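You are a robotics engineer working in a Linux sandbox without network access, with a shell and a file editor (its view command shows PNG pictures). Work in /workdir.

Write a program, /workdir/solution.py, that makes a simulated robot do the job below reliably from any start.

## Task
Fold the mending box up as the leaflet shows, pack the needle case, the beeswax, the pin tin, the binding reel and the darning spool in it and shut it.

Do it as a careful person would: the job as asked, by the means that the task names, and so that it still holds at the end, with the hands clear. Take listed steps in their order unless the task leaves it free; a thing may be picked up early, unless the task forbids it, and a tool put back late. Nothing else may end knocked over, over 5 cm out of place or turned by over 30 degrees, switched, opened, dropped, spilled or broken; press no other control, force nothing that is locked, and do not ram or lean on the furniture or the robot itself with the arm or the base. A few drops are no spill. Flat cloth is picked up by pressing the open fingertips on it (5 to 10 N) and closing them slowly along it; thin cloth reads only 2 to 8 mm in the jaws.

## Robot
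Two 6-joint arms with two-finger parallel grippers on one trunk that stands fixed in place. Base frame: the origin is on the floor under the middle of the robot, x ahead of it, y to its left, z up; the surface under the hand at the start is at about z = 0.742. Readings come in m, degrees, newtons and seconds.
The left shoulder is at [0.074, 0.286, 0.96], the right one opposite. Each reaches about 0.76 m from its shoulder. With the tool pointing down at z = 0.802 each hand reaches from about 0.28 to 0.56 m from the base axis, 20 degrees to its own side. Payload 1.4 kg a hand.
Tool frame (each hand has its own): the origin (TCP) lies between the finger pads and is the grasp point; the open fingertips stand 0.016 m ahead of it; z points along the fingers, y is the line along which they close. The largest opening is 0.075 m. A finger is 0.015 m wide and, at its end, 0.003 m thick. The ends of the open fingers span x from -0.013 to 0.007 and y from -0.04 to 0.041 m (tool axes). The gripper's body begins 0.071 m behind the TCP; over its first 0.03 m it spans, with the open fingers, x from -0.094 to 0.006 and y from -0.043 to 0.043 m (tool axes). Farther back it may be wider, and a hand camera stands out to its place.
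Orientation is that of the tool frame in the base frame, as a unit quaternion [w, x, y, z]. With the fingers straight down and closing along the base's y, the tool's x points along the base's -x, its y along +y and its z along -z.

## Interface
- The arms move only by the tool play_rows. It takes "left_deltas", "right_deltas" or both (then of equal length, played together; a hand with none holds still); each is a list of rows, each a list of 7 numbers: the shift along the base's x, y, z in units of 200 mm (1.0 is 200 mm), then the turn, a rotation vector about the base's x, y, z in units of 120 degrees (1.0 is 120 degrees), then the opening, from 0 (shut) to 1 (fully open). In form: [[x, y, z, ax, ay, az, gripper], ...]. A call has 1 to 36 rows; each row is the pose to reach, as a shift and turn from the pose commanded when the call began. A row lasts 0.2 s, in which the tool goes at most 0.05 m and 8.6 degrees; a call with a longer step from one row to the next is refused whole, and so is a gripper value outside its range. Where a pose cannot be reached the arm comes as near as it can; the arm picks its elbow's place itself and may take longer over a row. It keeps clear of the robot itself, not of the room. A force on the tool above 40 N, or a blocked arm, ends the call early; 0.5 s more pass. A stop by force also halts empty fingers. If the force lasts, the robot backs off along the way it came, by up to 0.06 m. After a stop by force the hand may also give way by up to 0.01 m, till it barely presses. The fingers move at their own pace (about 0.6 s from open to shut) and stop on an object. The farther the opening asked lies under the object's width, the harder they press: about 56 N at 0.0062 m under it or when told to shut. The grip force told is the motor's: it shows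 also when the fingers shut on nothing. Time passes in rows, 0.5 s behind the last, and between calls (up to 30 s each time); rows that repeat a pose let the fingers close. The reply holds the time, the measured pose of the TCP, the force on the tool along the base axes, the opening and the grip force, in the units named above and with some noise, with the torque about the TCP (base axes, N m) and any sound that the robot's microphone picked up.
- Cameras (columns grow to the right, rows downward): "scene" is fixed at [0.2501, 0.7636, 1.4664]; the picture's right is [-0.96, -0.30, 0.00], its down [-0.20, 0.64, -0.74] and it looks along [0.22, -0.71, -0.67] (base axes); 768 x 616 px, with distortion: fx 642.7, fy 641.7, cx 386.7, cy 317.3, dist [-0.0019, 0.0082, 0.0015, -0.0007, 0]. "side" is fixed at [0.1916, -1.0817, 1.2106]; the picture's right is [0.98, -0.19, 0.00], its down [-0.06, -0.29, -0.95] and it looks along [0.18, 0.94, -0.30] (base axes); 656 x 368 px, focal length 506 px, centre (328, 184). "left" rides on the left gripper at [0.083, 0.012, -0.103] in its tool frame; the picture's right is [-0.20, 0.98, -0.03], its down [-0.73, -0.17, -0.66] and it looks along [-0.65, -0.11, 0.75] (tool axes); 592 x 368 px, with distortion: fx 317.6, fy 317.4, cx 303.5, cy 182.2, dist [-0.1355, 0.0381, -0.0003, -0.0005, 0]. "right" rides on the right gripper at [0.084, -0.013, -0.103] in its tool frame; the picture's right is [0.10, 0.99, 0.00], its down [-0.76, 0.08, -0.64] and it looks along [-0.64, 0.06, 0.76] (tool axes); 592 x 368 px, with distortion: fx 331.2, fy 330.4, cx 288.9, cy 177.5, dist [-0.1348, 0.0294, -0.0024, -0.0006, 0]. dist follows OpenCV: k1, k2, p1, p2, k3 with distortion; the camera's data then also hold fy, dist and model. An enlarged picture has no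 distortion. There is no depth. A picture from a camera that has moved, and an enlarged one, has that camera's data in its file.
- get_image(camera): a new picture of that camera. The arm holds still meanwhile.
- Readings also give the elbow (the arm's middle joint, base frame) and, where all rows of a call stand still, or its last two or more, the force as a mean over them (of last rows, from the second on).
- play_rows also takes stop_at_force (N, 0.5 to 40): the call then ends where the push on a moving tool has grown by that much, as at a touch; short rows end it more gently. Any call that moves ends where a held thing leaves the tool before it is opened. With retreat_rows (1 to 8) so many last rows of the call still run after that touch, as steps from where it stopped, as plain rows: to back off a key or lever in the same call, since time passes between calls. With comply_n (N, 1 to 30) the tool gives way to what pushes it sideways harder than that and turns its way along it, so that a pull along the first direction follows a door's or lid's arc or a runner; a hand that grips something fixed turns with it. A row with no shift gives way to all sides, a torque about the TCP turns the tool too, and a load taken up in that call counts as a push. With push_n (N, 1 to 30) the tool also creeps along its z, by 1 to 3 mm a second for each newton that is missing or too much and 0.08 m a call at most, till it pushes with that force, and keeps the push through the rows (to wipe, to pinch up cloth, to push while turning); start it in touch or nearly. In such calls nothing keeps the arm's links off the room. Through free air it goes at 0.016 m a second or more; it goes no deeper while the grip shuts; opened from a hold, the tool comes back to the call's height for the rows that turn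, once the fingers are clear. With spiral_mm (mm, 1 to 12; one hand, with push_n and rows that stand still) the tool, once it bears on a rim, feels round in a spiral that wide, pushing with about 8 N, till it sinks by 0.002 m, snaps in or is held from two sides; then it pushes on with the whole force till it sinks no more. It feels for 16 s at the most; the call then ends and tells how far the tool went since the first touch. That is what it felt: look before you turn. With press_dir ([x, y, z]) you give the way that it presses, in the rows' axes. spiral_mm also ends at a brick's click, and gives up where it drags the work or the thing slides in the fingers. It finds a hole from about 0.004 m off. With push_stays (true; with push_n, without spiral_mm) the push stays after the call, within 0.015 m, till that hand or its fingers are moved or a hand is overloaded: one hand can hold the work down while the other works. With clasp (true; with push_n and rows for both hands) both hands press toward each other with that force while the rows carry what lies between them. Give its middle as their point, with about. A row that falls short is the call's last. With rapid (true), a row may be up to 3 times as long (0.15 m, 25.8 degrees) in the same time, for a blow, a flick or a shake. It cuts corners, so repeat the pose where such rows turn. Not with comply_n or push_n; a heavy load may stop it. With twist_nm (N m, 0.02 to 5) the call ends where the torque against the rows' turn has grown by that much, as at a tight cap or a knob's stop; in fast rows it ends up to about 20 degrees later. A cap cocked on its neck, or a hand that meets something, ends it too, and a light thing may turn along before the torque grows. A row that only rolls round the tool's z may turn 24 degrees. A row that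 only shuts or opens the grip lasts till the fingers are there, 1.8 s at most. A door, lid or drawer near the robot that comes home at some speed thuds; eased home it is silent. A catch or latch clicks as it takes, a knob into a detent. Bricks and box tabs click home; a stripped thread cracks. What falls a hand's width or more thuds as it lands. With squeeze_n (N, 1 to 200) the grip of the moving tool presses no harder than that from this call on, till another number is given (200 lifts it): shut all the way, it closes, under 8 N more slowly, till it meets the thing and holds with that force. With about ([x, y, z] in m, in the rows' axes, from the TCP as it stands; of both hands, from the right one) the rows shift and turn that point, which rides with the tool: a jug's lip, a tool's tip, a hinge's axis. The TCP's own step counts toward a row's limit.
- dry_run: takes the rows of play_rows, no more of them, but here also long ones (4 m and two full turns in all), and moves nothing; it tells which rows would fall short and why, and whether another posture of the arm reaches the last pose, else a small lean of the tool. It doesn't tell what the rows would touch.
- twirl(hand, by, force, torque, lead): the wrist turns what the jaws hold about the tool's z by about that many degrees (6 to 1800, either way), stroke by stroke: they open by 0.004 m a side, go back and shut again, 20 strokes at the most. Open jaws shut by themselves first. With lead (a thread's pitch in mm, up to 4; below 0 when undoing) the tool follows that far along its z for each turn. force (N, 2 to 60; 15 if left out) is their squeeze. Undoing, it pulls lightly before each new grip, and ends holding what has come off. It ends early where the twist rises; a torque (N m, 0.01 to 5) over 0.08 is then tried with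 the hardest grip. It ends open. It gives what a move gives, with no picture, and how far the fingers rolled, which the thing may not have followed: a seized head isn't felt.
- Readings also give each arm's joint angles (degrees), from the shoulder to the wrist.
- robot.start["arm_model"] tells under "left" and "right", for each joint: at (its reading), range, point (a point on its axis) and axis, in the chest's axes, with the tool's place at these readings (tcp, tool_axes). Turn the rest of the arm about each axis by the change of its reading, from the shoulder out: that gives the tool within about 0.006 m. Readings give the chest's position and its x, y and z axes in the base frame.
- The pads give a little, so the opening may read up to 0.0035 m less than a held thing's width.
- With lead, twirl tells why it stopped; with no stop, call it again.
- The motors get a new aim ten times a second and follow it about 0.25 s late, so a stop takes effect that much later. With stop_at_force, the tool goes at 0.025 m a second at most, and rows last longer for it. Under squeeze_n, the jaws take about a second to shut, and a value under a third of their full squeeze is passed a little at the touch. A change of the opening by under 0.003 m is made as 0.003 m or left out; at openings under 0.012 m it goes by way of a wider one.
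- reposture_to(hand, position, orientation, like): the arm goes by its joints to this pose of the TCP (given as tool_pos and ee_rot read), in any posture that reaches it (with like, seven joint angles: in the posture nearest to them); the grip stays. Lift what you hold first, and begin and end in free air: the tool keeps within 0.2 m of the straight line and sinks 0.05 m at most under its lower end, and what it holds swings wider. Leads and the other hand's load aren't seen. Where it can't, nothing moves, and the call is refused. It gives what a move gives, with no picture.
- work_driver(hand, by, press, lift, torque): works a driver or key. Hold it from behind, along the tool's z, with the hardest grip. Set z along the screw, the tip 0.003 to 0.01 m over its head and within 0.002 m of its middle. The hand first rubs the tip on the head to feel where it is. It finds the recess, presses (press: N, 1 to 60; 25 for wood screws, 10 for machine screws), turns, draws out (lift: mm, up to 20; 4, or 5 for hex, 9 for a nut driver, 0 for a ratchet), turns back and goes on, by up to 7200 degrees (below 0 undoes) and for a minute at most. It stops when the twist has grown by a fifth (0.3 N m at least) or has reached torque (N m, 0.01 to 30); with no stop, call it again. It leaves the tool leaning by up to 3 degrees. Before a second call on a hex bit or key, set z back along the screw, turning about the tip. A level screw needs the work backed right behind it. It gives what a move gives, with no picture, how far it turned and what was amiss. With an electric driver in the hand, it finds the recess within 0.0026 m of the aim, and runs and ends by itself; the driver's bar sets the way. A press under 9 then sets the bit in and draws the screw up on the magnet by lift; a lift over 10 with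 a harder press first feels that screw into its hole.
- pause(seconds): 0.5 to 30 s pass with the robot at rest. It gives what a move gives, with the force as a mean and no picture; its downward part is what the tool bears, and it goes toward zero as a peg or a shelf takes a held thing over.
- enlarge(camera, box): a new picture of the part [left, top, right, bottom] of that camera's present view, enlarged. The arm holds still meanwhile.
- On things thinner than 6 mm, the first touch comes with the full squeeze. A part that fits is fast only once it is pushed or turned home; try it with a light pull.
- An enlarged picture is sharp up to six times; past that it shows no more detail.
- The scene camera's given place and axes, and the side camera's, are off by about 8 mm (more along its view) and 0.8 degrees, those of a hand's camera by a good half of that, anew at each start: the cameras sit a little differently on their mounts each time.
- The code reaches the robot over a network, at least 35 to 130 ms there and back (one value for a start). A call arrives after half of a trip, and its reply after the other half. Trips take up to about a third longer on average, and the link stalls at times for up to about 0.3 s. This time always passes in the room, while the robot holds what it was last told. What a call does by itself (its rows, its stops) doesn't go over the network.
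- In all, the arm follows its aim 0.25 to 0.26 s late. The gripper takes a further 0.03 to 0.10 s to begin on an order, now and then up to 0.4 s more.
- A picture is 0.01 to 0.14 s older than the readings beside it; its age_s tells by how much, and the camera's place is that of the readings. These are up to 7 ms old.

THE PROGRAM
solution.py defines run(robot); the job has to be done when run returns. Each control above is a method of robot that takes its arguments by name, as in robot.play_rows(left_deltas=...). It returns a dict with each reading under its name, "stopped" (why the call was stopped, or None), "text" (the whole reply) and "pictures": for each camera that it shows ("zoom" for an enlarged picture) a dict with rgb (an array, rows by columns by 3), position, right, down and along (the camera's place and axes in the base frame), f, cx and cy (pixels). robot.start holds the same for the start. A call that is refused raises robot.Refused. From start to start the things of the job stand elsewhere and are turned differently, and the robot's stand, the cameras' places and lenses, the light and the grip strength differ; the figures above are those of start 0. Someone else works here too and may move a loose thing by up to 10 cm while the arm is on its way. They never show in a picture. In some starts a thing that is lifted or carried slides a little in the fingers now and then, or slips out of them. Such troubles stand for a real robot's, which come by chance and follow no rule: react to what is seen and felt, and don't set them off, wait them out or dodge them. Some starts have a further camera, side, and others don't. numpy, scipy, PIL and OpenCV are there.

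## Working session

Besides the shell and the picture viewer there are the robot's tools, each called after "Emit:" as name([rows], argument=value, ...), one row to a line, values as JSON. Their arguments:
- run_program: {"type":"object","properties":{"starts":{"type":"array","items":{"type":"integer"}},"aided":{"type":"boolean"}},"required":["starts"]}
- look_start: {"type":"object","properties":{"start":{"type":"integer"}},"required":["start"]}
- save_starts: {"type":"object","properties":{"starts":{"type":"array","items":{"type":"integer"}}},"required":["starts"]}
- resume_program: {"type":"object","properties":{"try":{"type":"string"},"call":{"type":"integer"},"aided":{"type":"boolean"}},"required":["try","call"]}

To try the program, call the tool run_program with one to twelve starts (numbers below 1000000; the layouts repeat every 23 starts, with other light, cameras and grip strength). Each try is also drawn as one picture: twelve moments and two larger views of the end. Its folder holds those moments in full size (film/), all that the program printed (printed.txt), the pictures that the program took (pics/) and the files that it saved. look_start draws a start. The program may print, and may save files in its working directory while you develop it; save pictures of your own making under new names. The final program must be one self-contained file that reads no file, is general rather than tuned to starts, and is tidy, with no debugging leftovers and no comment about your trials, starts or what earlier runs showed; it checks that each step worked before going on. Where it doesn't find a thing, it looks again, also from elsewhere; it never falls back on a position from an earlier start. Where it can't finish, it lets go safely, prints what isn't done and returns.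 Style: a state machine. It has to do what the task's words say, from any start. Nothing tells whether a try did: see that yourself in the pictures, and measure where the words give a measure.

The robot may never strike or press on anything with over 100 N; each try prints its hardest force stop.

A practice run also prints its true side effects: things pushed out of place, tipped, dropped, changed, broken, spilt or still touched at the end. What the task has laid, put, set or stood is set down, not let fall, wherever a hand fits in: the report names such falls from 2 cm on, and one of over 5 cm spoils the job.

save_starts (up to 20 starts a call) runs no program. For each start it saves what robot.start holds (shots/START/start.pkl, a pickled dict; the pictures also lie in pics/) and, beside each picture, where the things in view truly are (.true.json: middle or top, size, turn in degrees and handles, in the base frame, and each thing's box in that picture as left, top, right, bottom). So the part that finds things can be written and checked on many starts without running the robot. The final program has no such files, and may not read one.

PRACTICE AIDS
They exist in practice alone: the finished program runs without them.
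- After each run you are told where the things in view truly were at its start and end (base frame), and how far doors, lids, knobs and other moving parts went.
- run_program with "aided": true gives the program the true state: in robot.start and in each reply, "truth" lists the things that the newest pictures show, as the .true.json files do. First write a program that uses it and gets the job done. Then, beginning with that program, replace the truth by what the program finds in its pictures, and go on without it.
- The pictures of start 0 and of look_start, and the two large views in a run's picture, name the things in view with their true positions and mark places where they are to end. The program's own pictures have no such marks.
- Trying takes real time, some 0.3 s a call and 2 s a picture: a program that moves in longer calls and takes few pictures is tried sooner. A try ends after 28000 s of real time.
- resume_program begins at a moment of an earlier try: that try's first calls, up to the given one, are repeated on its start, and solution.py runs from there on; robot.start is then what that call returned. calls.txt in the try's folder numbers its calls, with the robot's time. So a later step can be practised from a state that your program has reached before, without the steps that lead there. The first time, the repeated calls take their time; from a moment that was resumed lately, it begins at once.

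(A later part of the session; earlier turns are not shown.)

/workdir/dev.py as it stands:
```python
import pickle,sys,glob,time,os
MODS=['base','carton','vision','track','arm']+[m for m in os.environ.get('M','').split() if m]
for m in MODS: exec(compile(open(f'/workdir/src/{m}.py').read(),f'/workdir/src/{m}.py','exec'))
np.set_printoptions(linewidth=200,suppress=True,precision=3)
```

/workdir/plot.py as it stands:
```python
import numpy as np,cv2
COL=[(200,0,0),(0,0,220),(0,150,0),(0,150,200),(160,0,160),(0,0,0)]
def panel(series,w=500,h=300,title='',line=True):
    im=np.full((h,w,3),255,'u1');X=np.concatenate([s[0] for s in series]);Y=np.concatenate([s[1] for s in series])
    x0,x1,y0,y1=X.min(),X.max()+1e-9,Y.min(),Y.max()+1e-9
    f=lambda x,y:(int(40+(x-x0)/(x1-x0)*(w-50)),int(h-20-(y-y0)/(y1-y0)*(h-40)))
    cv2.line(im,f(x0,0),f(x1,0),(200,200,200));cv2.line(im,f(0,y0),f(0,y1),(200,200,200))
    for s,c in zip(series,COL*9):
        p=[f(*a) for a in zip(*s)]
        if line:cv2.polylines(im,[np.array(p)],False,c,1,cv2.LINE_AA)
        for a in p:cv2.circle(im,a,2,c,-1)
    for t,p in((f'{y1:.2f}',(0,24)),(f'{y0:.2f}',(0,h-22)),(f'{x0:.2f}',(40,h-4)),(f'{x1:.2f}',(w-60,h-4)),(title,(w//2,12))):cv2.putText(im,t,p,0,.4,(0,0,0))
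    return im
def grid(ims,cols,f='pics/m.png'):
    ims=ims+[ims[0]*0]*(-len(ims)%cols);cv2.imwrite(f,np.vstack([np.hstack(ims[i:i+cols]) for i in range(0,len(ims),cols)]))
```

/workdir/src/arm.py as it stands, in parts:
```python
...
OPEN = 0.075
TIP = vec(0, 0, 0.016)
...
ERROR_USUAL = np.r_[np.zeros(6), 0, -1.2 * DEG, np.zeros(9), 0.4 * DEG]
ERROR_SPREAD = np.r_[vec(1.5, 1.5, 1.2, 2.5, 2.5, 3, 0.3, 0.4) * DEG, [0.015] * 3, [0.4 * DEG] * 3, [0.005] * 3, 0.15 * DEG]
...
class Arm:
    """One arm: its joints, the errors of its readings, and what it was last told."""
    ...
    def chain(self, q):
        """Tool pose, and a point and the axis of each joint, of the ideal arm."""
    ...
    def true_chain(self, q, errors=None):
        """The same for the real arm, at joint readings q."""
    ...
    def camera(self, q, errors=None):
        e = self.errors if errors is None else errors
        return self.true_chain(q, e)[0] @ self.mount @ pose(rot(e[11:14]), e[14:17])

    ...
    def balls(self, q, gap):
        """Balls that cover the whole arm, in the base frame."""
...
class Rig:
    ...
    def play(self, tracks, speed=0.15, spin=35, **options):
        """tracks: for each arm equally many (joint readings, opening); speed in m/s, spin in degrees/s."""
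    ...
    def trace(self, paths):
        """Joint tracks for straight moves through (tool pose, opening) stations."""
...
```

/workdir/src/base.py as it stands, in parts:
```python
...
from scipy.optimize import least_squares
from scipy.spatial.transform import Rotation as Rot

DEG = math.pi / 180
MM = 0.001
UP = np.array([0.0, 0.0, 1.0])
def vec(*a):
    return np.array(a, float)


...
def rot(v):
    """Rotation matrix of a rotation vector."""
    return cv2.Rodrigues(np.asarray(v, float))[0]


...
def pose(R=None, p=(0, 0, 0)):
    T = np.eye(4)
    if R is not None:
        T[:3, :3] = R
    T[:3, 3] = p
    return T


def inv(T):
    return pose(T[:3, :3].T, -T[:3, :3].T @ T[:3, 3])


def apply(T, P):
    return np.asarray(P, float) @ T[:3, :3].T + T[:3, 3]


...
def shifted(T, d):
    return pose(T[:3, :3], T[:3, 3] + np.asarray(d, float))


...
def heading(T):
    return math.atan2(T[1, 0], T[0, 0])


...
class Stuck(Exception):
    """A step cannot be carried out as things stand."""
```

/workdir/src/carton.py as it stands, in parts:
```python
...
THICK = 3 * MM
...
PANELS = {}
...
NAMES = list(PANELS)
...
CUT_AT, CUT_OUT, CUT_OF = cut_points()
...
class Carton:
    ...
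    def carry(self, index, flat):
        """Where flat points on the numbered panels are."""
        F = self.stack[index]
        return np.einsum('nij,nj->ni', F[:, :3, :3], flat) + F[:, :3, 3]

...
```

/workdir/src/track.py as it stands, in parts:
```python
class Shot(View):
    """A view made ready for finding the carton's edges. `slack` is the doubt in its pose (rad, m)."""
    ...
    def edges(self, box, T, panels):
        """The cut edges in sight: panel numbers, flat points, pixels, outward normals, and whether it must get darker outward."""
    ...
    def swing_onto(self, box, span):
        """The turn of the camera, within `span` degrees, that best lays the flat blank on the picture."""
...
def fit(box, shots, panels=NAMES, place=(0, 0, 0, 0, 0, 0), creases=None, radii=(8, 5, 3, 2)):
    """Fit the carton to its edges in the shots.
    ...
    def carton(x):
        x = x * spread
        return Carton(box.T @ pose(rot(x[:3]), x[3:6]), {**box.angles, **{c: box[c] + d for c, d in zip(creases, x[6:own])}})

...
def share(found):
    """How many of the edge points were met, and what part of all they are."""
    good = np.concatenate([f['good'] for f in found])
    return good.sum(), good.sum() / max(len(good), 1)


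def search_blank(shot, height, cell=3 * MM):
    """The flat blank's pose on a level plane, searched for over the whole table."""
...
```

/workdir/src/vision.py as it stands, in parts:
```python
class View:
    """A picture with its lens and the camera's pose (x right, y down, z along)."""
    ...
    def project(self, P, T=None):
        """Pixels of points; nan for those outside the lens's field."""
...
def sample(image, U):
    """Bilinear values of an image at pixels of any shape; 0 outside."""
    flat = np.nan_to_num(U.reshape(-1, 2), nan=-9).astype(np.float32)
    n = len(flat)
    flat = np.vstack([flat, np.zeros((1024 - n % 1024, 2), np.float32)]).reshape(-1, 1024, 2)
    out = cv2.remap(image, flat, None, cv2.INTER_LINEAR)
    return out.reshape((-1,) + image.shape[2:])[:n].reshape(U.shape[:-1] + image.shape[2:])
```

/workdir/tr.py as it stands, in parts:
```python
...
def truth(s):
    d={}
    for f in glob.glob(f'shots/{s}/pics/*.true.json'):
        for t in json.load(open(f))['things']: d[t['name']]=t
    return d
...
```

```bash
cd /workdir && cat > src/bench.py <<'E'


# ---------------------------------------------------------------------------------------------
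# The bench: what is known about the surroundings, safe travel through them, and the cameras
# ---------------------------------------------------------------------------------------------

PARKED = vec(-35, -5, 105, 70, 90, 0) * DEG


def box_distance(P, low, high):
    return np.linalg.norm(np.maximum(np.maximum(np.subtract(low, P), P - high), 0), axis=1)


def ball_gap(A, B):
    return (cdist(A[:, :3], B[:, :3]) - A[:, 3:] - B[:, 3]).min()


def carton_gap(box, balls, panels=NAMES):
    """The least room between the balls and these panels."""
    return min((box_distance(apply(inv(box.frame[name]), balls[:, :3]), [*PANELS[name]['outline'].min(0), -THICK / 2],
                             [*PANELS[name]['outline'].max(0), THICK / 2]) - balls[:, 3]).min() for name in panels)


class Bench(Rig):
    def __init__(self, robot):
        super().__init__(robot)
        self.random = np.random.default_rng(1)
        self.scene = View(robot.start['pictures']['scene'])
        self.lenses = {arm.side: robot.start['pictures'][arm.side] for arm in self.arms}
        self.table = 0.742
        self.box = None
        self.things = np.zeros((0, 4))

    def room(self, arm, q, gap, others=None):
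        """The least room between an arm and the robot's trunk, its other arm and the things that stand about."""
        B = arm.balls(q, gap)
        other = self.other(arm)
        others = other.balls(other.goal, other.gap) if others is None else others
        free = B[np.linalg.norm(B[:, :3] - arm.point[0], axis=1) > 0.13]
        shelf = box_distance(free[:, :3], (-0.3, -0.45, 0), (0.125, 0.45, 0.9)) - free[:, 3]
        pole = np.hypot(free[:, 0] + 0.02, free[:, 1]) - 0.06 - free[:, 3]
        return min(shelf.min(), pole.min(), ball_gap(B, np.vstack([others, self.things])))

    def travel(self, arm, q, gap=None, margin=0.025):
        """Take an arm to joint readings q, round everything in its way."""
        gap = arm.gap if gap is None else gap
        other = self.other(arm)
        others = other.balls(other.goal, other.gap)

        def room(p):
            B = np.vstack([arm.balls(p, g) for g in {gap, arm.gap}])
            return np.array([self.room(arm, p, max(gap, arm.gap), others), (B[:, 2] - B[:, 3]).min() - self.table,
                             carton_gap(self.box, B) if self.box else 1])

        ends = [(p, np.minimum(room(p) - 2 * MM, margin)) for p in (arm.goal, q)]

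        def passable(a, b):
            count = int(np.abs(b - a) @ vec(0.55, 0.55, 0.4, 0.22, 0.2, 0.13) / 0.025) + 2
            for p in self.random.permutation(np.linspace(a, b, count)):
                if (room(p) < np.min([np.minimum(margin, r + 0.06 * np.abs(p - e).max()) for e, r in ends], 0)).any():
                    return False
            return True

        def raised(p, height):
            return arm.solve(shifted(arm.true_chain(p)[0], UP * height), p)[0]

        def routes():
            yield [q]
            for height in (0.04, 0.09, 0.15):
                yield [raised(arm.goal, height), raised(q, height), q]
            for tries in range(250):
                ups = [raised(p, self.random.uniform(0, 0.12)) for p in (arm.goal, q)]
                via = np.mean(ups, 0) + self.random.uniform() * (PARKED - np.mean(ups, 0)) * (0, 1, 1, 0, 0, 0)
                via = np.clip(via + self.random.normal(size=6) * (5 + tries / 6) * DEG, arm.low, arm.high)
                yield [ups[0], via, ups[1], q] if tries % 2 else [via, q]

        for route in routes():
            if all(passable(a, b) for a, b in zip([arm.goal] + route, route)):
                return self.play({arm: [(p, gap) for p in route]}, 0.22, 40)
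        raise Stuck('no free way for the %s arm' % arm.side)

    def park(self, *arms):
        for arm in arms:
            if np.abs(arm.goal - PARKED).max() > DEG:
                self.travel(arm, PARKED)

    def all_balls(self):
        return np.vstack([arm.balls(arm.q, arm.width) for arm in self.arms])

    def hand_shot(self, arm):
        pic = self.robot.get_image(camera=arm.side)['pictures'][arm.side]
        return Shot(pic, arm.camera(arm.q), self.all_balls(), (0.15 * DEG, 0.5 * MM))

    def scene_shot(self, points=None):
        """The scene camera's picture, enlarged round the points if there are any."""
        if points is None:
            pic = self.robot.get_image(camera='scene')['pictures']['scene']
        else:
            U, size = self.scene.project(points), vec(self.scene.w, self.scene.h)
            half = size * np.clip(((np.ptp(U, axis=0) + 30) / size).max(), 0.2, 1) / 2
            middle = np.clip((U.max(0) + U.min(0)) / 2, half, size - half)
            pic = self.robot.enlarge(camera='scene', box=[int(v) for v in (*(middle - half), *(middle + half))])['pictures']['zoom']
        return Shot(pic, self.scene.T, self.all_balls(), (0.02 * DEG, 0.3 * MM))

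    def find_blank(self):
        """Find the flat blank with the scene camera, and with it the table's height and that camera's true pose."""
        for _ in range(2):
            shot = self.scene_shot()
            shot.slack = np.repeat((0.8 * DEG, 8 * MM), 3)
            box, (T,), found = fit(search_blank(shot, self.table), [shot], place=(0, 0, 0.1, 0.03, 0.03, 0.008), radii=(8, 6, 4, 3, 2))
            count, part = share(found)
            if count > 120 and part > 0.7:
                self.scene.T = T
                shot = self.scene_shot(box.carry(CUT_OF, CUT_AT))
                shot.slack = np.repeat((0.8 * DEG, 20 * MM), 3)
                self.scene.T = fit(box, [shot])[1][0]
                self.box, self.table = box, box.T[2, 3] - THICK / 2
                return
            for arm in self.arms:
                self.travel(arm, vec(-5, -35, 120, 70, 90, 0) * DEG)
        raise Stuck('the flat box is nowhere to be seen')

    def refind_blank(self):
        """Follow the flat blank with the scene camera; returns how far it has moved."""
        before = self.box
        shot = self.scene_shot(before.carry(CUT_OF, CUT_AT))
        box, _, found = fit(before, [shot], place=(0, 0, 0.1, 0.03, 0.03, 0), radii=(14, 8, 5, 3, 2))
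        if share(found)[1] < 0.8:
            shot = self.scene_shot()
            box, _, found = fit(search_blank(shot, before.T[2, 3]), [shot], place=(0, 0, 0.1, 0.03, 0.03, 0))
        if share(found)[0] < 60 or share(found)[1] < 0.65:
            return None
        self.box = box
        return np.linalg.norm(box.carry(CUT_OF, CUT_AT) - before.carry(CUT_OF, CUT_AT), axis=1).max()

    def telling_postures(self, arm, count):
        """Postures whose pictures of the blank together tell most about the arm's errors."""
        lens, nudges, offers = Shot(self.lenses[arm.side]), np.diag(ERROR_SPREAD) * 0.01, []
        lens.dark[:] = 0
        back = inv(self.box.T)
        for _ in range(60000):
            q = self.random.uniform(vec(-35, 0, 40, -15, 50, -110), vec(85, 80, 140, 82, 130, 110)) * DEG
            T = arm.chain(q)[0]
            x, y, z = apply(back, T[:3, 3])
            short = np.linalg.norm((T[:3, 3] - arm.point[0])[:2]) - np.linalg.norm((self.box.T[:3, 3] - arm.point[0])[:2])
            if not 0.075 < z < 0.2 or T[2, 2] > -0.6 or math.hypot(x, y) > 0.27 or short > 0.09:
                continue
            lens.balls = arm.balls(q, OPEN)
            index, flat, U, n, _ = lens.edges(self.box, arm.camera(q), NAMES)
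            if len(U) < 130 or self.room(arm, q, OPEN) < 0.03:
                continue
            P, tip = self.box.carry(index, flat), apply(arm.true_chain(q)[0], TIP)
            J = np.nan_to_num([((lens.project(P, arm.camera(q, arm.errors + d)) - U) * n).sum(1) * 100 for d in nudges])
            K = np.array([apply(arm.true_chain(q, arm.errors + d)[0], TIP) - tip for d in nudges])
            offers.append((q, J @ J.T / 30, K @ K.T))
            if len(offers) == 120:
                break
        if len(offers) < count:
            raise Stuck('the %s camera gets no good view of the box' % arm.side)
        known, weight, chosen = np.eye(len(nudges)), sum(o[2] for o in offers), []
        for _ in range(count):
            q, gain, _ = offers.pop(int(np.argmin([np.trace(np.linalg.solve(known + o[1], weight)) for o in offers])))
            known = known + gain
            chosen.append(q)
        return sorted(chosen, key=lambda q: q[5])

    def sight(self, arm, q):
        """Go to a posture and find the blank's edges in the hand camera's picture."""
        self.travel(arm, q, OPEN)
        shot = self.hand_shot(arm)
        shot.slack = np.repeat((3 * DEG, 15 * MM), 3)
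        shot.T = shot.swing_onto(self.box, 8)
        _, _, (found,) = fit(self.box, [shot], radii=(12, 8, 5, 3, 2))
        count, part = share([found])
        if count > 60 and part > 0.75:
            return arm.q.copy(), shot, self.box, {key: value[found['good']][::2] for key, value in found.items()}

    def calibrate(self, arm):
        """Find the errors of an arm's readings and of its camera's mount, with the blank as the target."""
        def misses(x, sightings):
            return [shot.misses(box, arm.camera(q, ERROR_USUAL + x * ERROR_SPREAD), found) for q, shot, box, found in sightings]

        def solve(sightings):
            x = least_squares(lambda x: np.r_[np.concatenate(misses(x, sightings)) / 3, x], np.zeros(len(ERROR_USUAL))).x
            return x, np.array([np.sqrt((r ** 2).mean()) for r in misses(x, sightings)])

        sightings = []
        for count in (11, 8, 8):
            for q in self.telling_postures(arm, count):
                seen = self.sight(arm, q)
                if seen is None or solve(sightings + [seen])[1].max() > 1.5:
                    self.refind_blank()
                    seen = self.sight(arm, q)
                if seen:
                    x, rms = solve(sightings + [seen])
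                    if rms.max() < 2:
                        sightings.append(seen)
                        arm.errors = ERROR_USUAL + x * ERROR_SPREAD
            self.park(arm)
            if (self.refind_blank() or 0) > 2 * MM:
                sightings, arm.errors = [], ERROR_USUAL.copy()
            if len(sightings) >= 9:
                log('cal', arm.side, len(sightings), rms, arm.errors[:8] / DEG, arm.errors[8:11] / MM, arm.errors[11:14] / DEG, arm.errors[14:17] / MM)  #D
                self.sightings = getattr(self, 'sightings', {}); self.sightings[arm.side] = sightings  #D
                return
        raise Stuck('the %s arm could not be calibrated' % arm.side)
E
sed -i 's/^from scipy.spatial.transform/from scipy.spatial.distance import cdist\nfrom scipy.spatial.transform/' src/base.py
cat > src/debug.py <<'E'

import pickle, time as _time
np.set_printoptions(linewidth=200, suppress=True, precision=2)
class Spy:
    """dev wrapper: counts calls, keeps truth"""
    def __init__(s, robot):
        s.r = robot; s.start = robot.start; s.Refused = robot.Refused; s.n = 0; s.truth = {}; s.last = None; s.clock = 0
    def __getattr__(s, name):
        def f(**kw):
            s.n += 1
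            r = getattr(s.r, name)(**kw); s.last = r; s.clock = r.get('clock', s.clock)
            if 'truth' in r: s.truth = {t['name'].replace('mending box ', ''): t for t in r['truth']}
            odd = [l for l in r['text'].splitlines() if not l.startswith(('left_', 'right_', 'clock', 'chest', 'taken')) and 'joints allow' not in l and 'times; it' not in l]
            if odd: log('  REPLY', odd)
            return r
        return f
SPY = None
def log(*a):
    with open('log.txt', 'a') as f: print('[%d %.0fs]' % (SPY.n, SPY.clock) if SPY else '', *[round(float(x), 2) if isinstance(x, (float, np.floating)) else x for x in a], file=f)
def spy(robot):
    global SPY
    SPY = Spy(robot); return SPY
TRUE = {'left side': 'sideL', 'right side': 'sideR', 'left front ear': 'earL', 'right front ear': 'earR', 'left back ear': 'rearL', 'right back ear': 'rearR', 'front wall': 'front', 'wall top': 'top', 'inner wall': 'inner', 'back wall': 'back', 'lid': 'lid', 'left lid wing': 'wingL', 'right lid wing': 'wingR', 'lid flap': 'flap'}
def true_angles(): return {TRUE[k]: t['now'] for k, t in SPY.truth.items() if k in TRUE}
def tell(*a):
    b = SPY.truth.get('mending box', {})
    log(*a, '| TRUE', b.get('centre'), b.get('yaw'), b.get('tilt'), ' '.join('%s=%g' % kv for kv in sorted(true_angles().items()) if kv[1]))
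def plain(o):
    if isinstance(o, dict): return {k: plain(v) for k, v in o.items()}
    if isinstance(o, (list, tuple)): return type(o)(plain(v) for v in o)
    if isinstance(o, Arm): return {'__arm': o.side}
    if type(o).__name__ in ('Carton', 'View', 'Shot', 'Item', 'Ground'): return {'__c': type(o).__name__, 'd': plain({k: v for k, v in o.__dict__.items() if k not in ('colour', 'pale', 'dark')})}
    return o
def unplain(o, arms):
    if isinstance(o, dict):
        if '__arm' in o: return arms[o['__arm']]
        if '__c' in o:
            c = globals()[o['__c']]; x = c.__new__(c); x.__dict__.update(unplain(o['d'], arms)); return x
        return {k: unplain(v, arms) for k, v in o.items()}
    if isinstance(o, (list, tuple)): return type(o)(unplain(v, arms) for v in o)
    return o
def save(b, name):
    d = plain({k: v for k, v in b.__dict__.items() if k != 'robot'})
    pickle.dump((d, {a.side: a.__dict__ for a in b.arms}, SPY.n), open('ck_%s.pkl' % name, 'wb')); log('SAVED', name)
def load(path, cls, robot=None):
    d, ad, n = pickle.load(open(path, 'rb')); arms = {}
    for k, v in ad.items(): arms[k] = Arm.__new__(Arm); arms[k].__dict__.update(v)
    b = cls.__new__(cls); b.__dict__.update(unplain(d, arms))
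    if robot: b.robot = spy(robot); SPY.n = n
    return b
def peek(b, P, half=0.07, cams=('scene',)):
    for cam in cams:
        v = b.scene if cam == 'scene' else b.sideview
        u = v.project(P); h = half * v.f[0] / np.linalg.norm(P - v.T[:3, 3]); w = h * v.w / v.h
        try: b.robot.enlarge(camera=cam, box=[int(max(0, u[0] - w)), int(max(0, u[1] - h)), int(min(v.w, u[0] + w)), int(min(v.h, u[1] + h))])
        except Exception as e: log('peek', e)
E
cat > build.sh <<'E'
#!/bin/bash
# build.sh mod1 mod2 ... : dev build
cd /workdir/src; cat base.py carton.py vision.py track.py arm.py bench.py debug.py $(for m in "$@"; do echo $m.py; done) > ../solution.py; python3 -m py_compile ../solution.py
E
chmod +x build.sh
sed -i "s/'track','arm'\]/'track','arm','bench','debug']/" dev.py
cat > src/e.py <<'E'

def run(robot):
    b = Bench(spy(robot)); b.sideview = View(robot.start['pictures']['side'])
    b.park(*b.arms)
    b.find_blank(); tell('found', b.box.T[:3, 3] / MM, heading(b.box.T) / DEG)
    for arm in b.arms: b.calibrate(arm)
    tell('found', b.box.T[:3, 3] / MM, heading(b.box.T) / DEG)
    save(b, 'cal')
E
./build.sh e
```

```text
(no output)
```

Emit:
run_program(starts=[15,18], aided=true)

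```text
start 15: the program ran to its end; ended at 84 s after 55 calls; force stops 0; side effects: none; picture: runs/009_start15/film.png
truly, at the start (base frame, m): mending box middle [0.429, 0.131, 0.738], turned -84.0 degrees; needle case middle [0.561, -0.161, 0.755], turned -140.0 degrees; mending box inside top [0.431, 0.131, 0.74], turned -84.0 degrees; beeswax middle [0.521, -0.253, 0.755], turned -96.0 degrees; pin tin middle [0.437, -0.237, 0.756], turned -166.0 degrees; binding reel middle [0.414, -0.116, 0.756], turned 93.0 degrees; darning spool middle [0.47, -0.139, 0.76], turned 156.0 degrees; notions board middle [0.486, -0.185, 0.741], turned 50.0 degrees; mending box inner wall middle [0.282, 0.115, 0.738], turned to 0.0 degrees (shut 90.0, open 0.0); mending box wall top middle [0.307, 0.117, 0.738], turned to -0.0 degrees (shut 90.0, open 0.0); mending box front wall middle [0.331, 0.12, 0.738], turned to -0.0 degrees (shut 90.0, open 0.0); mending box right front ear middle [0.342, 0.008, 0.738], turned to -0.0 degrees (shut 90.0, open 0.0); mending box left front ear middle [0.317, 0.232, 0.738], turned to -0.0 degrees (shut 90.0, open 0.0); mending box right side middle [0.442, 0.019, 0.738], turned to 0.0 degrees (shut 90.0, open 0.0); mending box left side middle [0.416, 0.244, 0.738], turned to 0.0 degrees (shut 90.0, open 0.0); mending box back wall middle [0.527, 0.142, 0.738], turned to -0.0 degrees (shut 90.0, open 0.0)
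truly, at the end (base frame, m): mending box middle [0.429, 0.131, 0.738], turned -84.0 degrees; needle case middle [0.561, -0.161, 0.755], turned -140.0 degrees; mending box inside top [0.431, 0.131, 0.74], turned -84.0 degrees; beeswax middle [0.521, -0.253, 0.755], turned -96.0 degrees; pin tin middle [0.437, -0.237, 0.756], turned -166.0 degrees; binding reel middle [0.414, -0.116, 0.756], turned 93.0 degrees; darning spool middle [0.47, -0.139, 0.76], turned 156.0 degrees; mending box left front ear middle [0.317, 0.232, 0.738], turned to -0.0 degrees (shut 90.0, open 0.0); mending box left side middle [0.416, 0.244, 0.738], turned to 0.0 degrees (shut 90.0, open 0.0); mending box left back ear middle [0.513, 0.254, 0.738], turned to 0.0 degrees (shut 90.0, open 0.0); mending box front wall middle [0.331, 0.12, 0.738], turned to -0.0 degrees (shut 90.0, open 0.0); mending box wall top middle [0.307, 0.117, 0.738], turned to -0.0 degrees (shut 90.0, open 0.0); mending box inner wall middle [0.282, 0.115, 0.738], turned to 0.0 degrees (shut 90.0, open 0.0); notions board middle [0.486, -0.185, 0.741], turned 50.0 degrees; mending box left lid wing middle [0.61, 0.255, 0.738], turned to 0.0 degrees (shut 90.0, open 0.0)
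truly, parts that move: mending box inner wall turns from 90 (shut) to 0 (open) degrees: 0 at the start, 0 to 0 on the way, 0 at the end; mending box wall top turns from 90 (shut) to 0 (open) degrees: -0 at the start, -0 to -0 on the way, -0 at the end; mending box front wall turns from 90 (shut) to 0 (open) degrees: -0 at the start, -0 to -0 on the way, -0 at the end; mending box right front ear turns from 90 (shut) to 0 (open) degrees: -0 at the start, -0 to -0 on the way, -0 at the end; mending box left front ear turns from 90 (shut) to 0 (open) degrees: -0 at the start, -0 to -0 on the way, -0 at the end; mending box right side turns from 90 (shut) to 0 (open) degrees: 0 at the start, 0 to 0 on the way, 0 at the end; mending box left side turns from 90 (shut) to 0 (open) degrees: 0 at the start, 0 to 0 on the way, 0 at the end; mending box back wall turns from 90 (shut) to 0 (open) degrees: -0 at the start, -0 to -0 on the way, -0 at the end

start 18: the program ran to its end; ended at 94 s after 58 calls; force stops 0; side effects: none; picture: runs/009_start18/film.png
truly, at the start (base frame, m): mending box middle [0.409, 0.192, 0.742], turned -49.0 degrees; needle case middle [0.517, -0.211, 0.759], turned -22.0 degrees; mending box inside top [0.41, 0.193, 0.743], turned -49.0 degrees; beeswax middle [0.515, -0.129, 0.759], turned 44.0 degrees; pin tin middle [0.575, -0.125, 0.76], turned -82.0 degrees; binding reel middle [0.665, -0.204, 0.76], turned 62.0 degrees; darning spool middle [0.608, -0.204, 0.763], turned -128.0 degrees; mending box wall top middle [0.316, 0.111, 0.742], turned to -0.0 degrees (shut 90.0, open 0.0); mending box inner wall middle [0.298, 0.095, 0.742], turned to 0.0 degrees (shut 90.0, open 0.0); mending box front wall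 middle [0.335, 0.127, 0.742], turned to -0.0 degrees (shut 90.0, open 0.0); mending box right front ear middle [0.408, 0.041, 0.742], turned to -0.0 degrees (shut 90.0, open 0.0); mending box left front ear middle [0.259, 0.211, 0.742], turned to -0.0 degrees (shut 90.0, open 0.0); mending box right side middle [0.483, 0.106, 0.742], turned to 0.0 degrees (shut 90.0, open 0.0); mending box left side middle [0.335, 0.277, 0.742], turned to 0.0 degrees (shut 90.0, open 0.0); mending box back wall middle [0.483, 0.256, 0.742], turned to -0.0 degrees (shut 90.0, open 0.0); mending box right back ear middle [0.557, 0.171, 0.742], turned to 0.0 degrees (shut 90.0, open 0.0)
truly, at the end (base frame, m): mending box middle [0.409, 0.192, 0.742], turned -49.0 degrees; needle case middle [0.517, -0.211, 0.759], turned -22.0 degrees; mending box inside top [0.41, 0.193, 0.743], turned -49.0 degrees; beeswax middle [0.515, -0.129, 0.759], turned 44.0 degrees; pin tin middle [0.575, -0.125, 0.76], turned -82.0 degrees; binding reel middle [0.665, -0.204, 0.76], turned 62.0 degrees; darning spool middle [0.608, -0.204, 0.763], turned -128.0 degrees; mending box left back ear middle [0.408, 0.341, 0.742], turned to 0.0 degrees (shut 90.0, open 0.0); mending box left side middle [0.335, 0.277, 0.742], turned to 0.0 degrees (shut 90.0, open 0.0); mending box left front ear middle [0.259, 0.211, 0.742], turned to -0.0 degrees (shut 90.0, open 0.0); mending box left lid wing middle [0.487, 0.397, 0.742], turned to 0.0 degrees (shut 90.0, open 0.0); mending box back wall middle [0.483, 0.256, 0.742], turned to -0.0 degrees (shut 90.0, open 0.0); mending box lid middle [0.553, 0.317, 0.742], turned to 0.0 degrees (shut 90.0, open 0.0); mending box front wall middle [0.335, 0.127, 0.742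], turned to -0.0 degrees (shut 90.0, open 0.0); mending box wall top middle [0.316, 0.111, 0.742], turned to -0.0 degrees (shut 90.0, open 0.0); mending box inner wall middle [0.298, 0.095, 0.742], turned to 0.0 degrees (shut 90.0, open 0.0)
truly, parts that move: mending box wall top turns from 90 (shut) to 0 (open) degrees: -0 at the start, -0 to -0 on the way, -0 at the end; mending box inner wall turns from 90 (shut) to 0 (open) degrees: 0 at the start, 0 to 0 on the way, 0 at the end; mending box front wall turns from 90 (shut) to 0 (open) degrees: -0 at the start, -0 to -0 on the way, -0 at the end; mending box right front ear turns from 90 (shut) to 0 (open) degrees: -0 at the start, -0 to -0 on the way, -0 at the end; mending box left front ear turns from 90 (shut) to 0 (open) degrees: -0 at the start, -0 to -0 on the way, -0 at the end; mending box right side turns from 90 (shut) to 0 (open) degrees: 0 at the start, 0 to 0 on the way, 0 at the end; mending box left side turns from 90 (shut) to 0 (open) degrees: 0 at the start, 0 to 0 on the way, 0 at the end; mending box back wall turns from 90 (shut) to 0 (open) degrees: -0 at the start, -0 to -0 on the way, -0 at the end
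```

```bash
cd /workdir; cat runs/008*/log.txt
```

```text
cat: 'runs/008*/log.txt': No such file or directory
```

```bash
cd /workdir && cat runs/009*/log.txt; cat > t2.py <<'E'
from dev import *
from plot import grid
ims=[]
for r in ('009_start15','009_start18'):
    b=load(f'runs/{r}/ck_cal.pkl',Bench)
    for arm in b.arms:
        S=b.sightings[arm.side];v=S[0][1];med=np.median([s[1].rgb for s in S],0).astype('u1')
        e=arm.errors;X=arm.mount@pose(rot(e[11:14]),e[14:17])
        Y,Z=np.meshgrid(np.arange(-75,75,.2),np.arange(25,-75,-.2))
        im=sample(med,v.project(np.stack([Y*0+6,Y,Z],-1)*MM,X))[...,::-1].copy();im=(255*(im/255)**.6).astype('u1')
        for y in(-67.5,-57.5,-47.5,-37.5,37.5,47.5,57.5,67.5):cv2.line(im,(int((y+75)*5),0),(int((y+75)*5),500),(0,0,255),1)
        for z in range(16,-75,-10):cv2.line(im,(0,int((25-z)*5)),(750,int((25-z)*5)),(255,0,0),1)
        ims.append(im)
grid(ims,2)
E
python3 t2.py
```

```text
[4 4s] found [418.13 148.2  742.96] -83.52 | TRUE [0.429, 0.131, 0.738] -84.0 0 
[15 26s]   REPLY ["left hand out of reach, approached as far as the arm can: row 14 (row 14: the arm would meet the robot's body; short by 0.005 m and 2.0 degrees)"]
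[31 45s] cal left 10 [0.65 0.37 0.9  0.36 0.24 0.54 0.68 0.37 0.74 0.96] [-0.8   0.52  0.95 -0.22 -2.35 -3.76 -0.01 -1.26] [-8.18 16.6   3.82] [ 0.44 -0.02 -0.02] [5.07 0.85 1.48]
[55 84s] cal right 11 [0.96 0.72 0.84 0.44 0.73 0.59 0.6  0.48 0.67 0.34 0.79] [ 0.14  0.7  -0.1   1.24  0.5  -2.18 -0.25 -0.89] [-5.25 18.41  4.77] [ 0.33 -0.08 -0.1 ] [ 1.24 -4.52 -4.11]
[55 84s] found [418.15 148.17 742.96] -83.52 | TRUE [0.429, 0.131, 0.738] -84.0 0 
[55 84s] SAVED cal
[4 4s] found [394.62 192.58 744.37] -49.74 | TRUE [0.409, 0.192, 0.742] -49.0 0 
[28 47s] cal left 11 [0.54 0.35 0.57 0.47 0.75 0.76 0.42 0.54 0.46 0.47 0.29] [ 0.46  0.85  0.13  0.18 -1.35  1.08  0.17 -1.26] [-10.98   7.85   2.06] [ 0.01 -0.03 -0.04] [ 0.12  0.56 -5.19]
[58 94s] cal right 11 [0.53 0.95 0.78 1.53 1.03 0.99 0.4  0.48 0.36 0.54 0.58] [-1.29  1.61  0.37  1.8  -2.05  1.27 -0.18 -1.5 ] [-9.88  2.86  3.74] [-0.01  0.41  0.41] [-5.34 -1.29 -6.19]
[58 94s] found [394.62 192.56 744.37] -49.74 | TRUE [0.409, 0.192, 0.742] -49.0 0 
[58 94s] SAVED cal
```

View /workdir/pics/m.png

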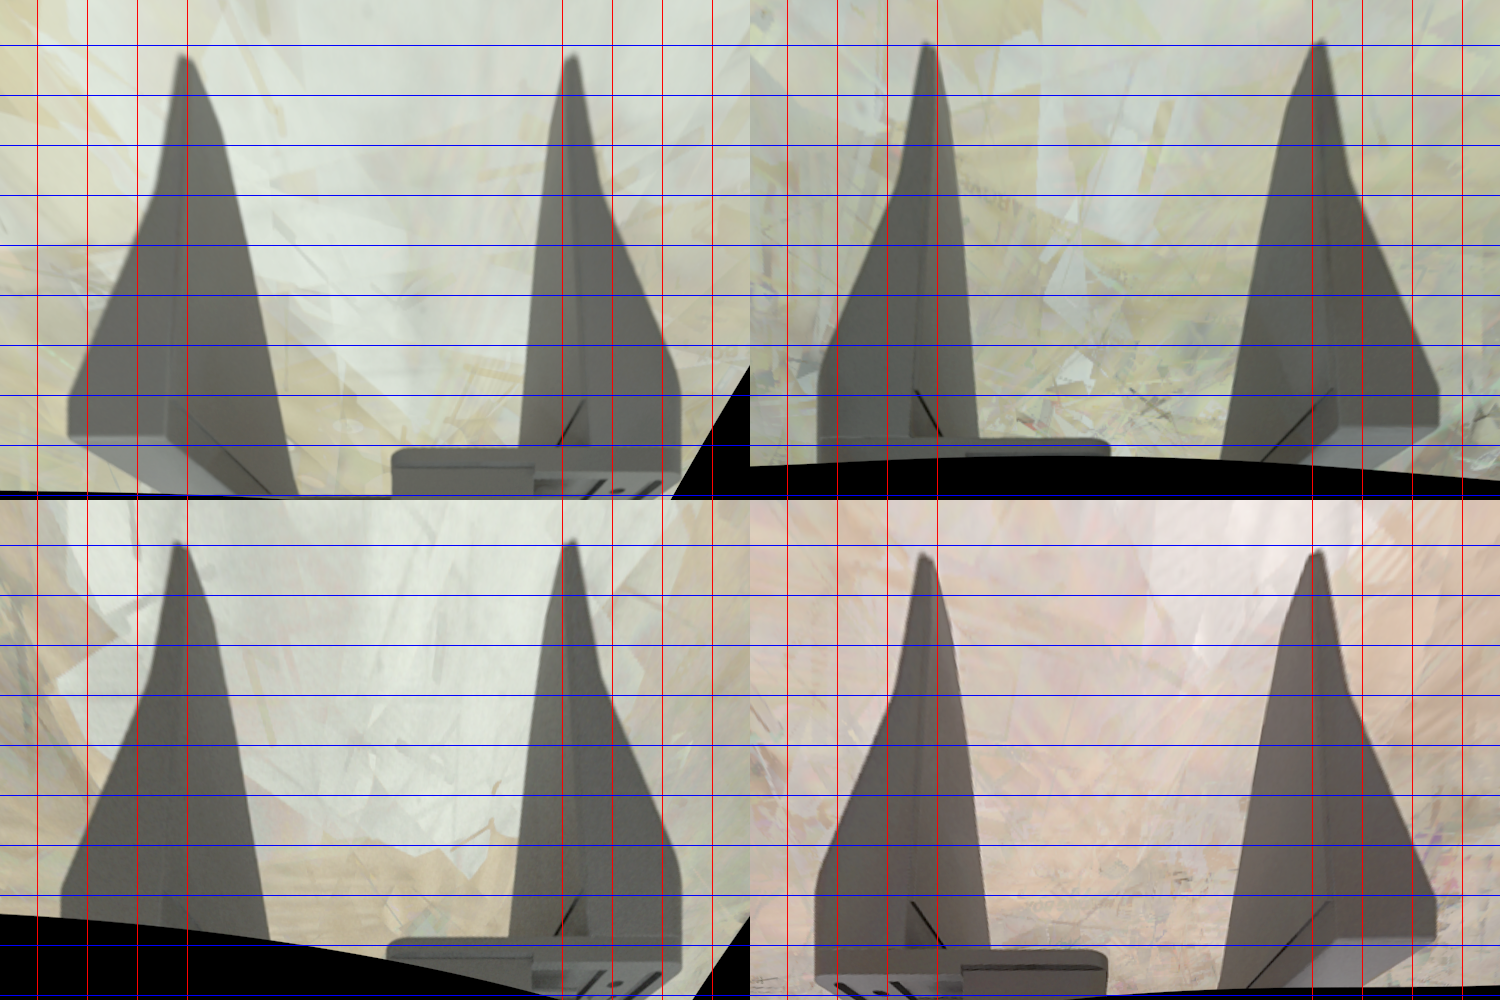

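```bash
cd /workdir && ls && wc -l src/*.py && cat build.sh
```

```text
__pycache__
ba.py
build.sh
dev.py
flat.py
kfit.py
kfit2.py
kfit3.py
mont.py
pics
plot.py
rect.py
runs
shots
solution.py
src
start0
t1.py
t2.py
tr.py
  219 src/arm.py
   55 src/arm0.py
   81 src/base.py
  206 src/bench.py
  115 src/carton.py
   56 src/debug.py
    8 src/e.py
  145 src/track.py
   43 src/vision.py
  928 total
#!/bin/bash
# build.sh mod1 mod2 ... : dev build
cd /workdir/src; cat base.py carton.py vision.py track.py arm.py bench.py debug.py $(for m in "$@"; do echo $m.py; done) > ../solution.py; python3 -m py_compile ../solution.py
```

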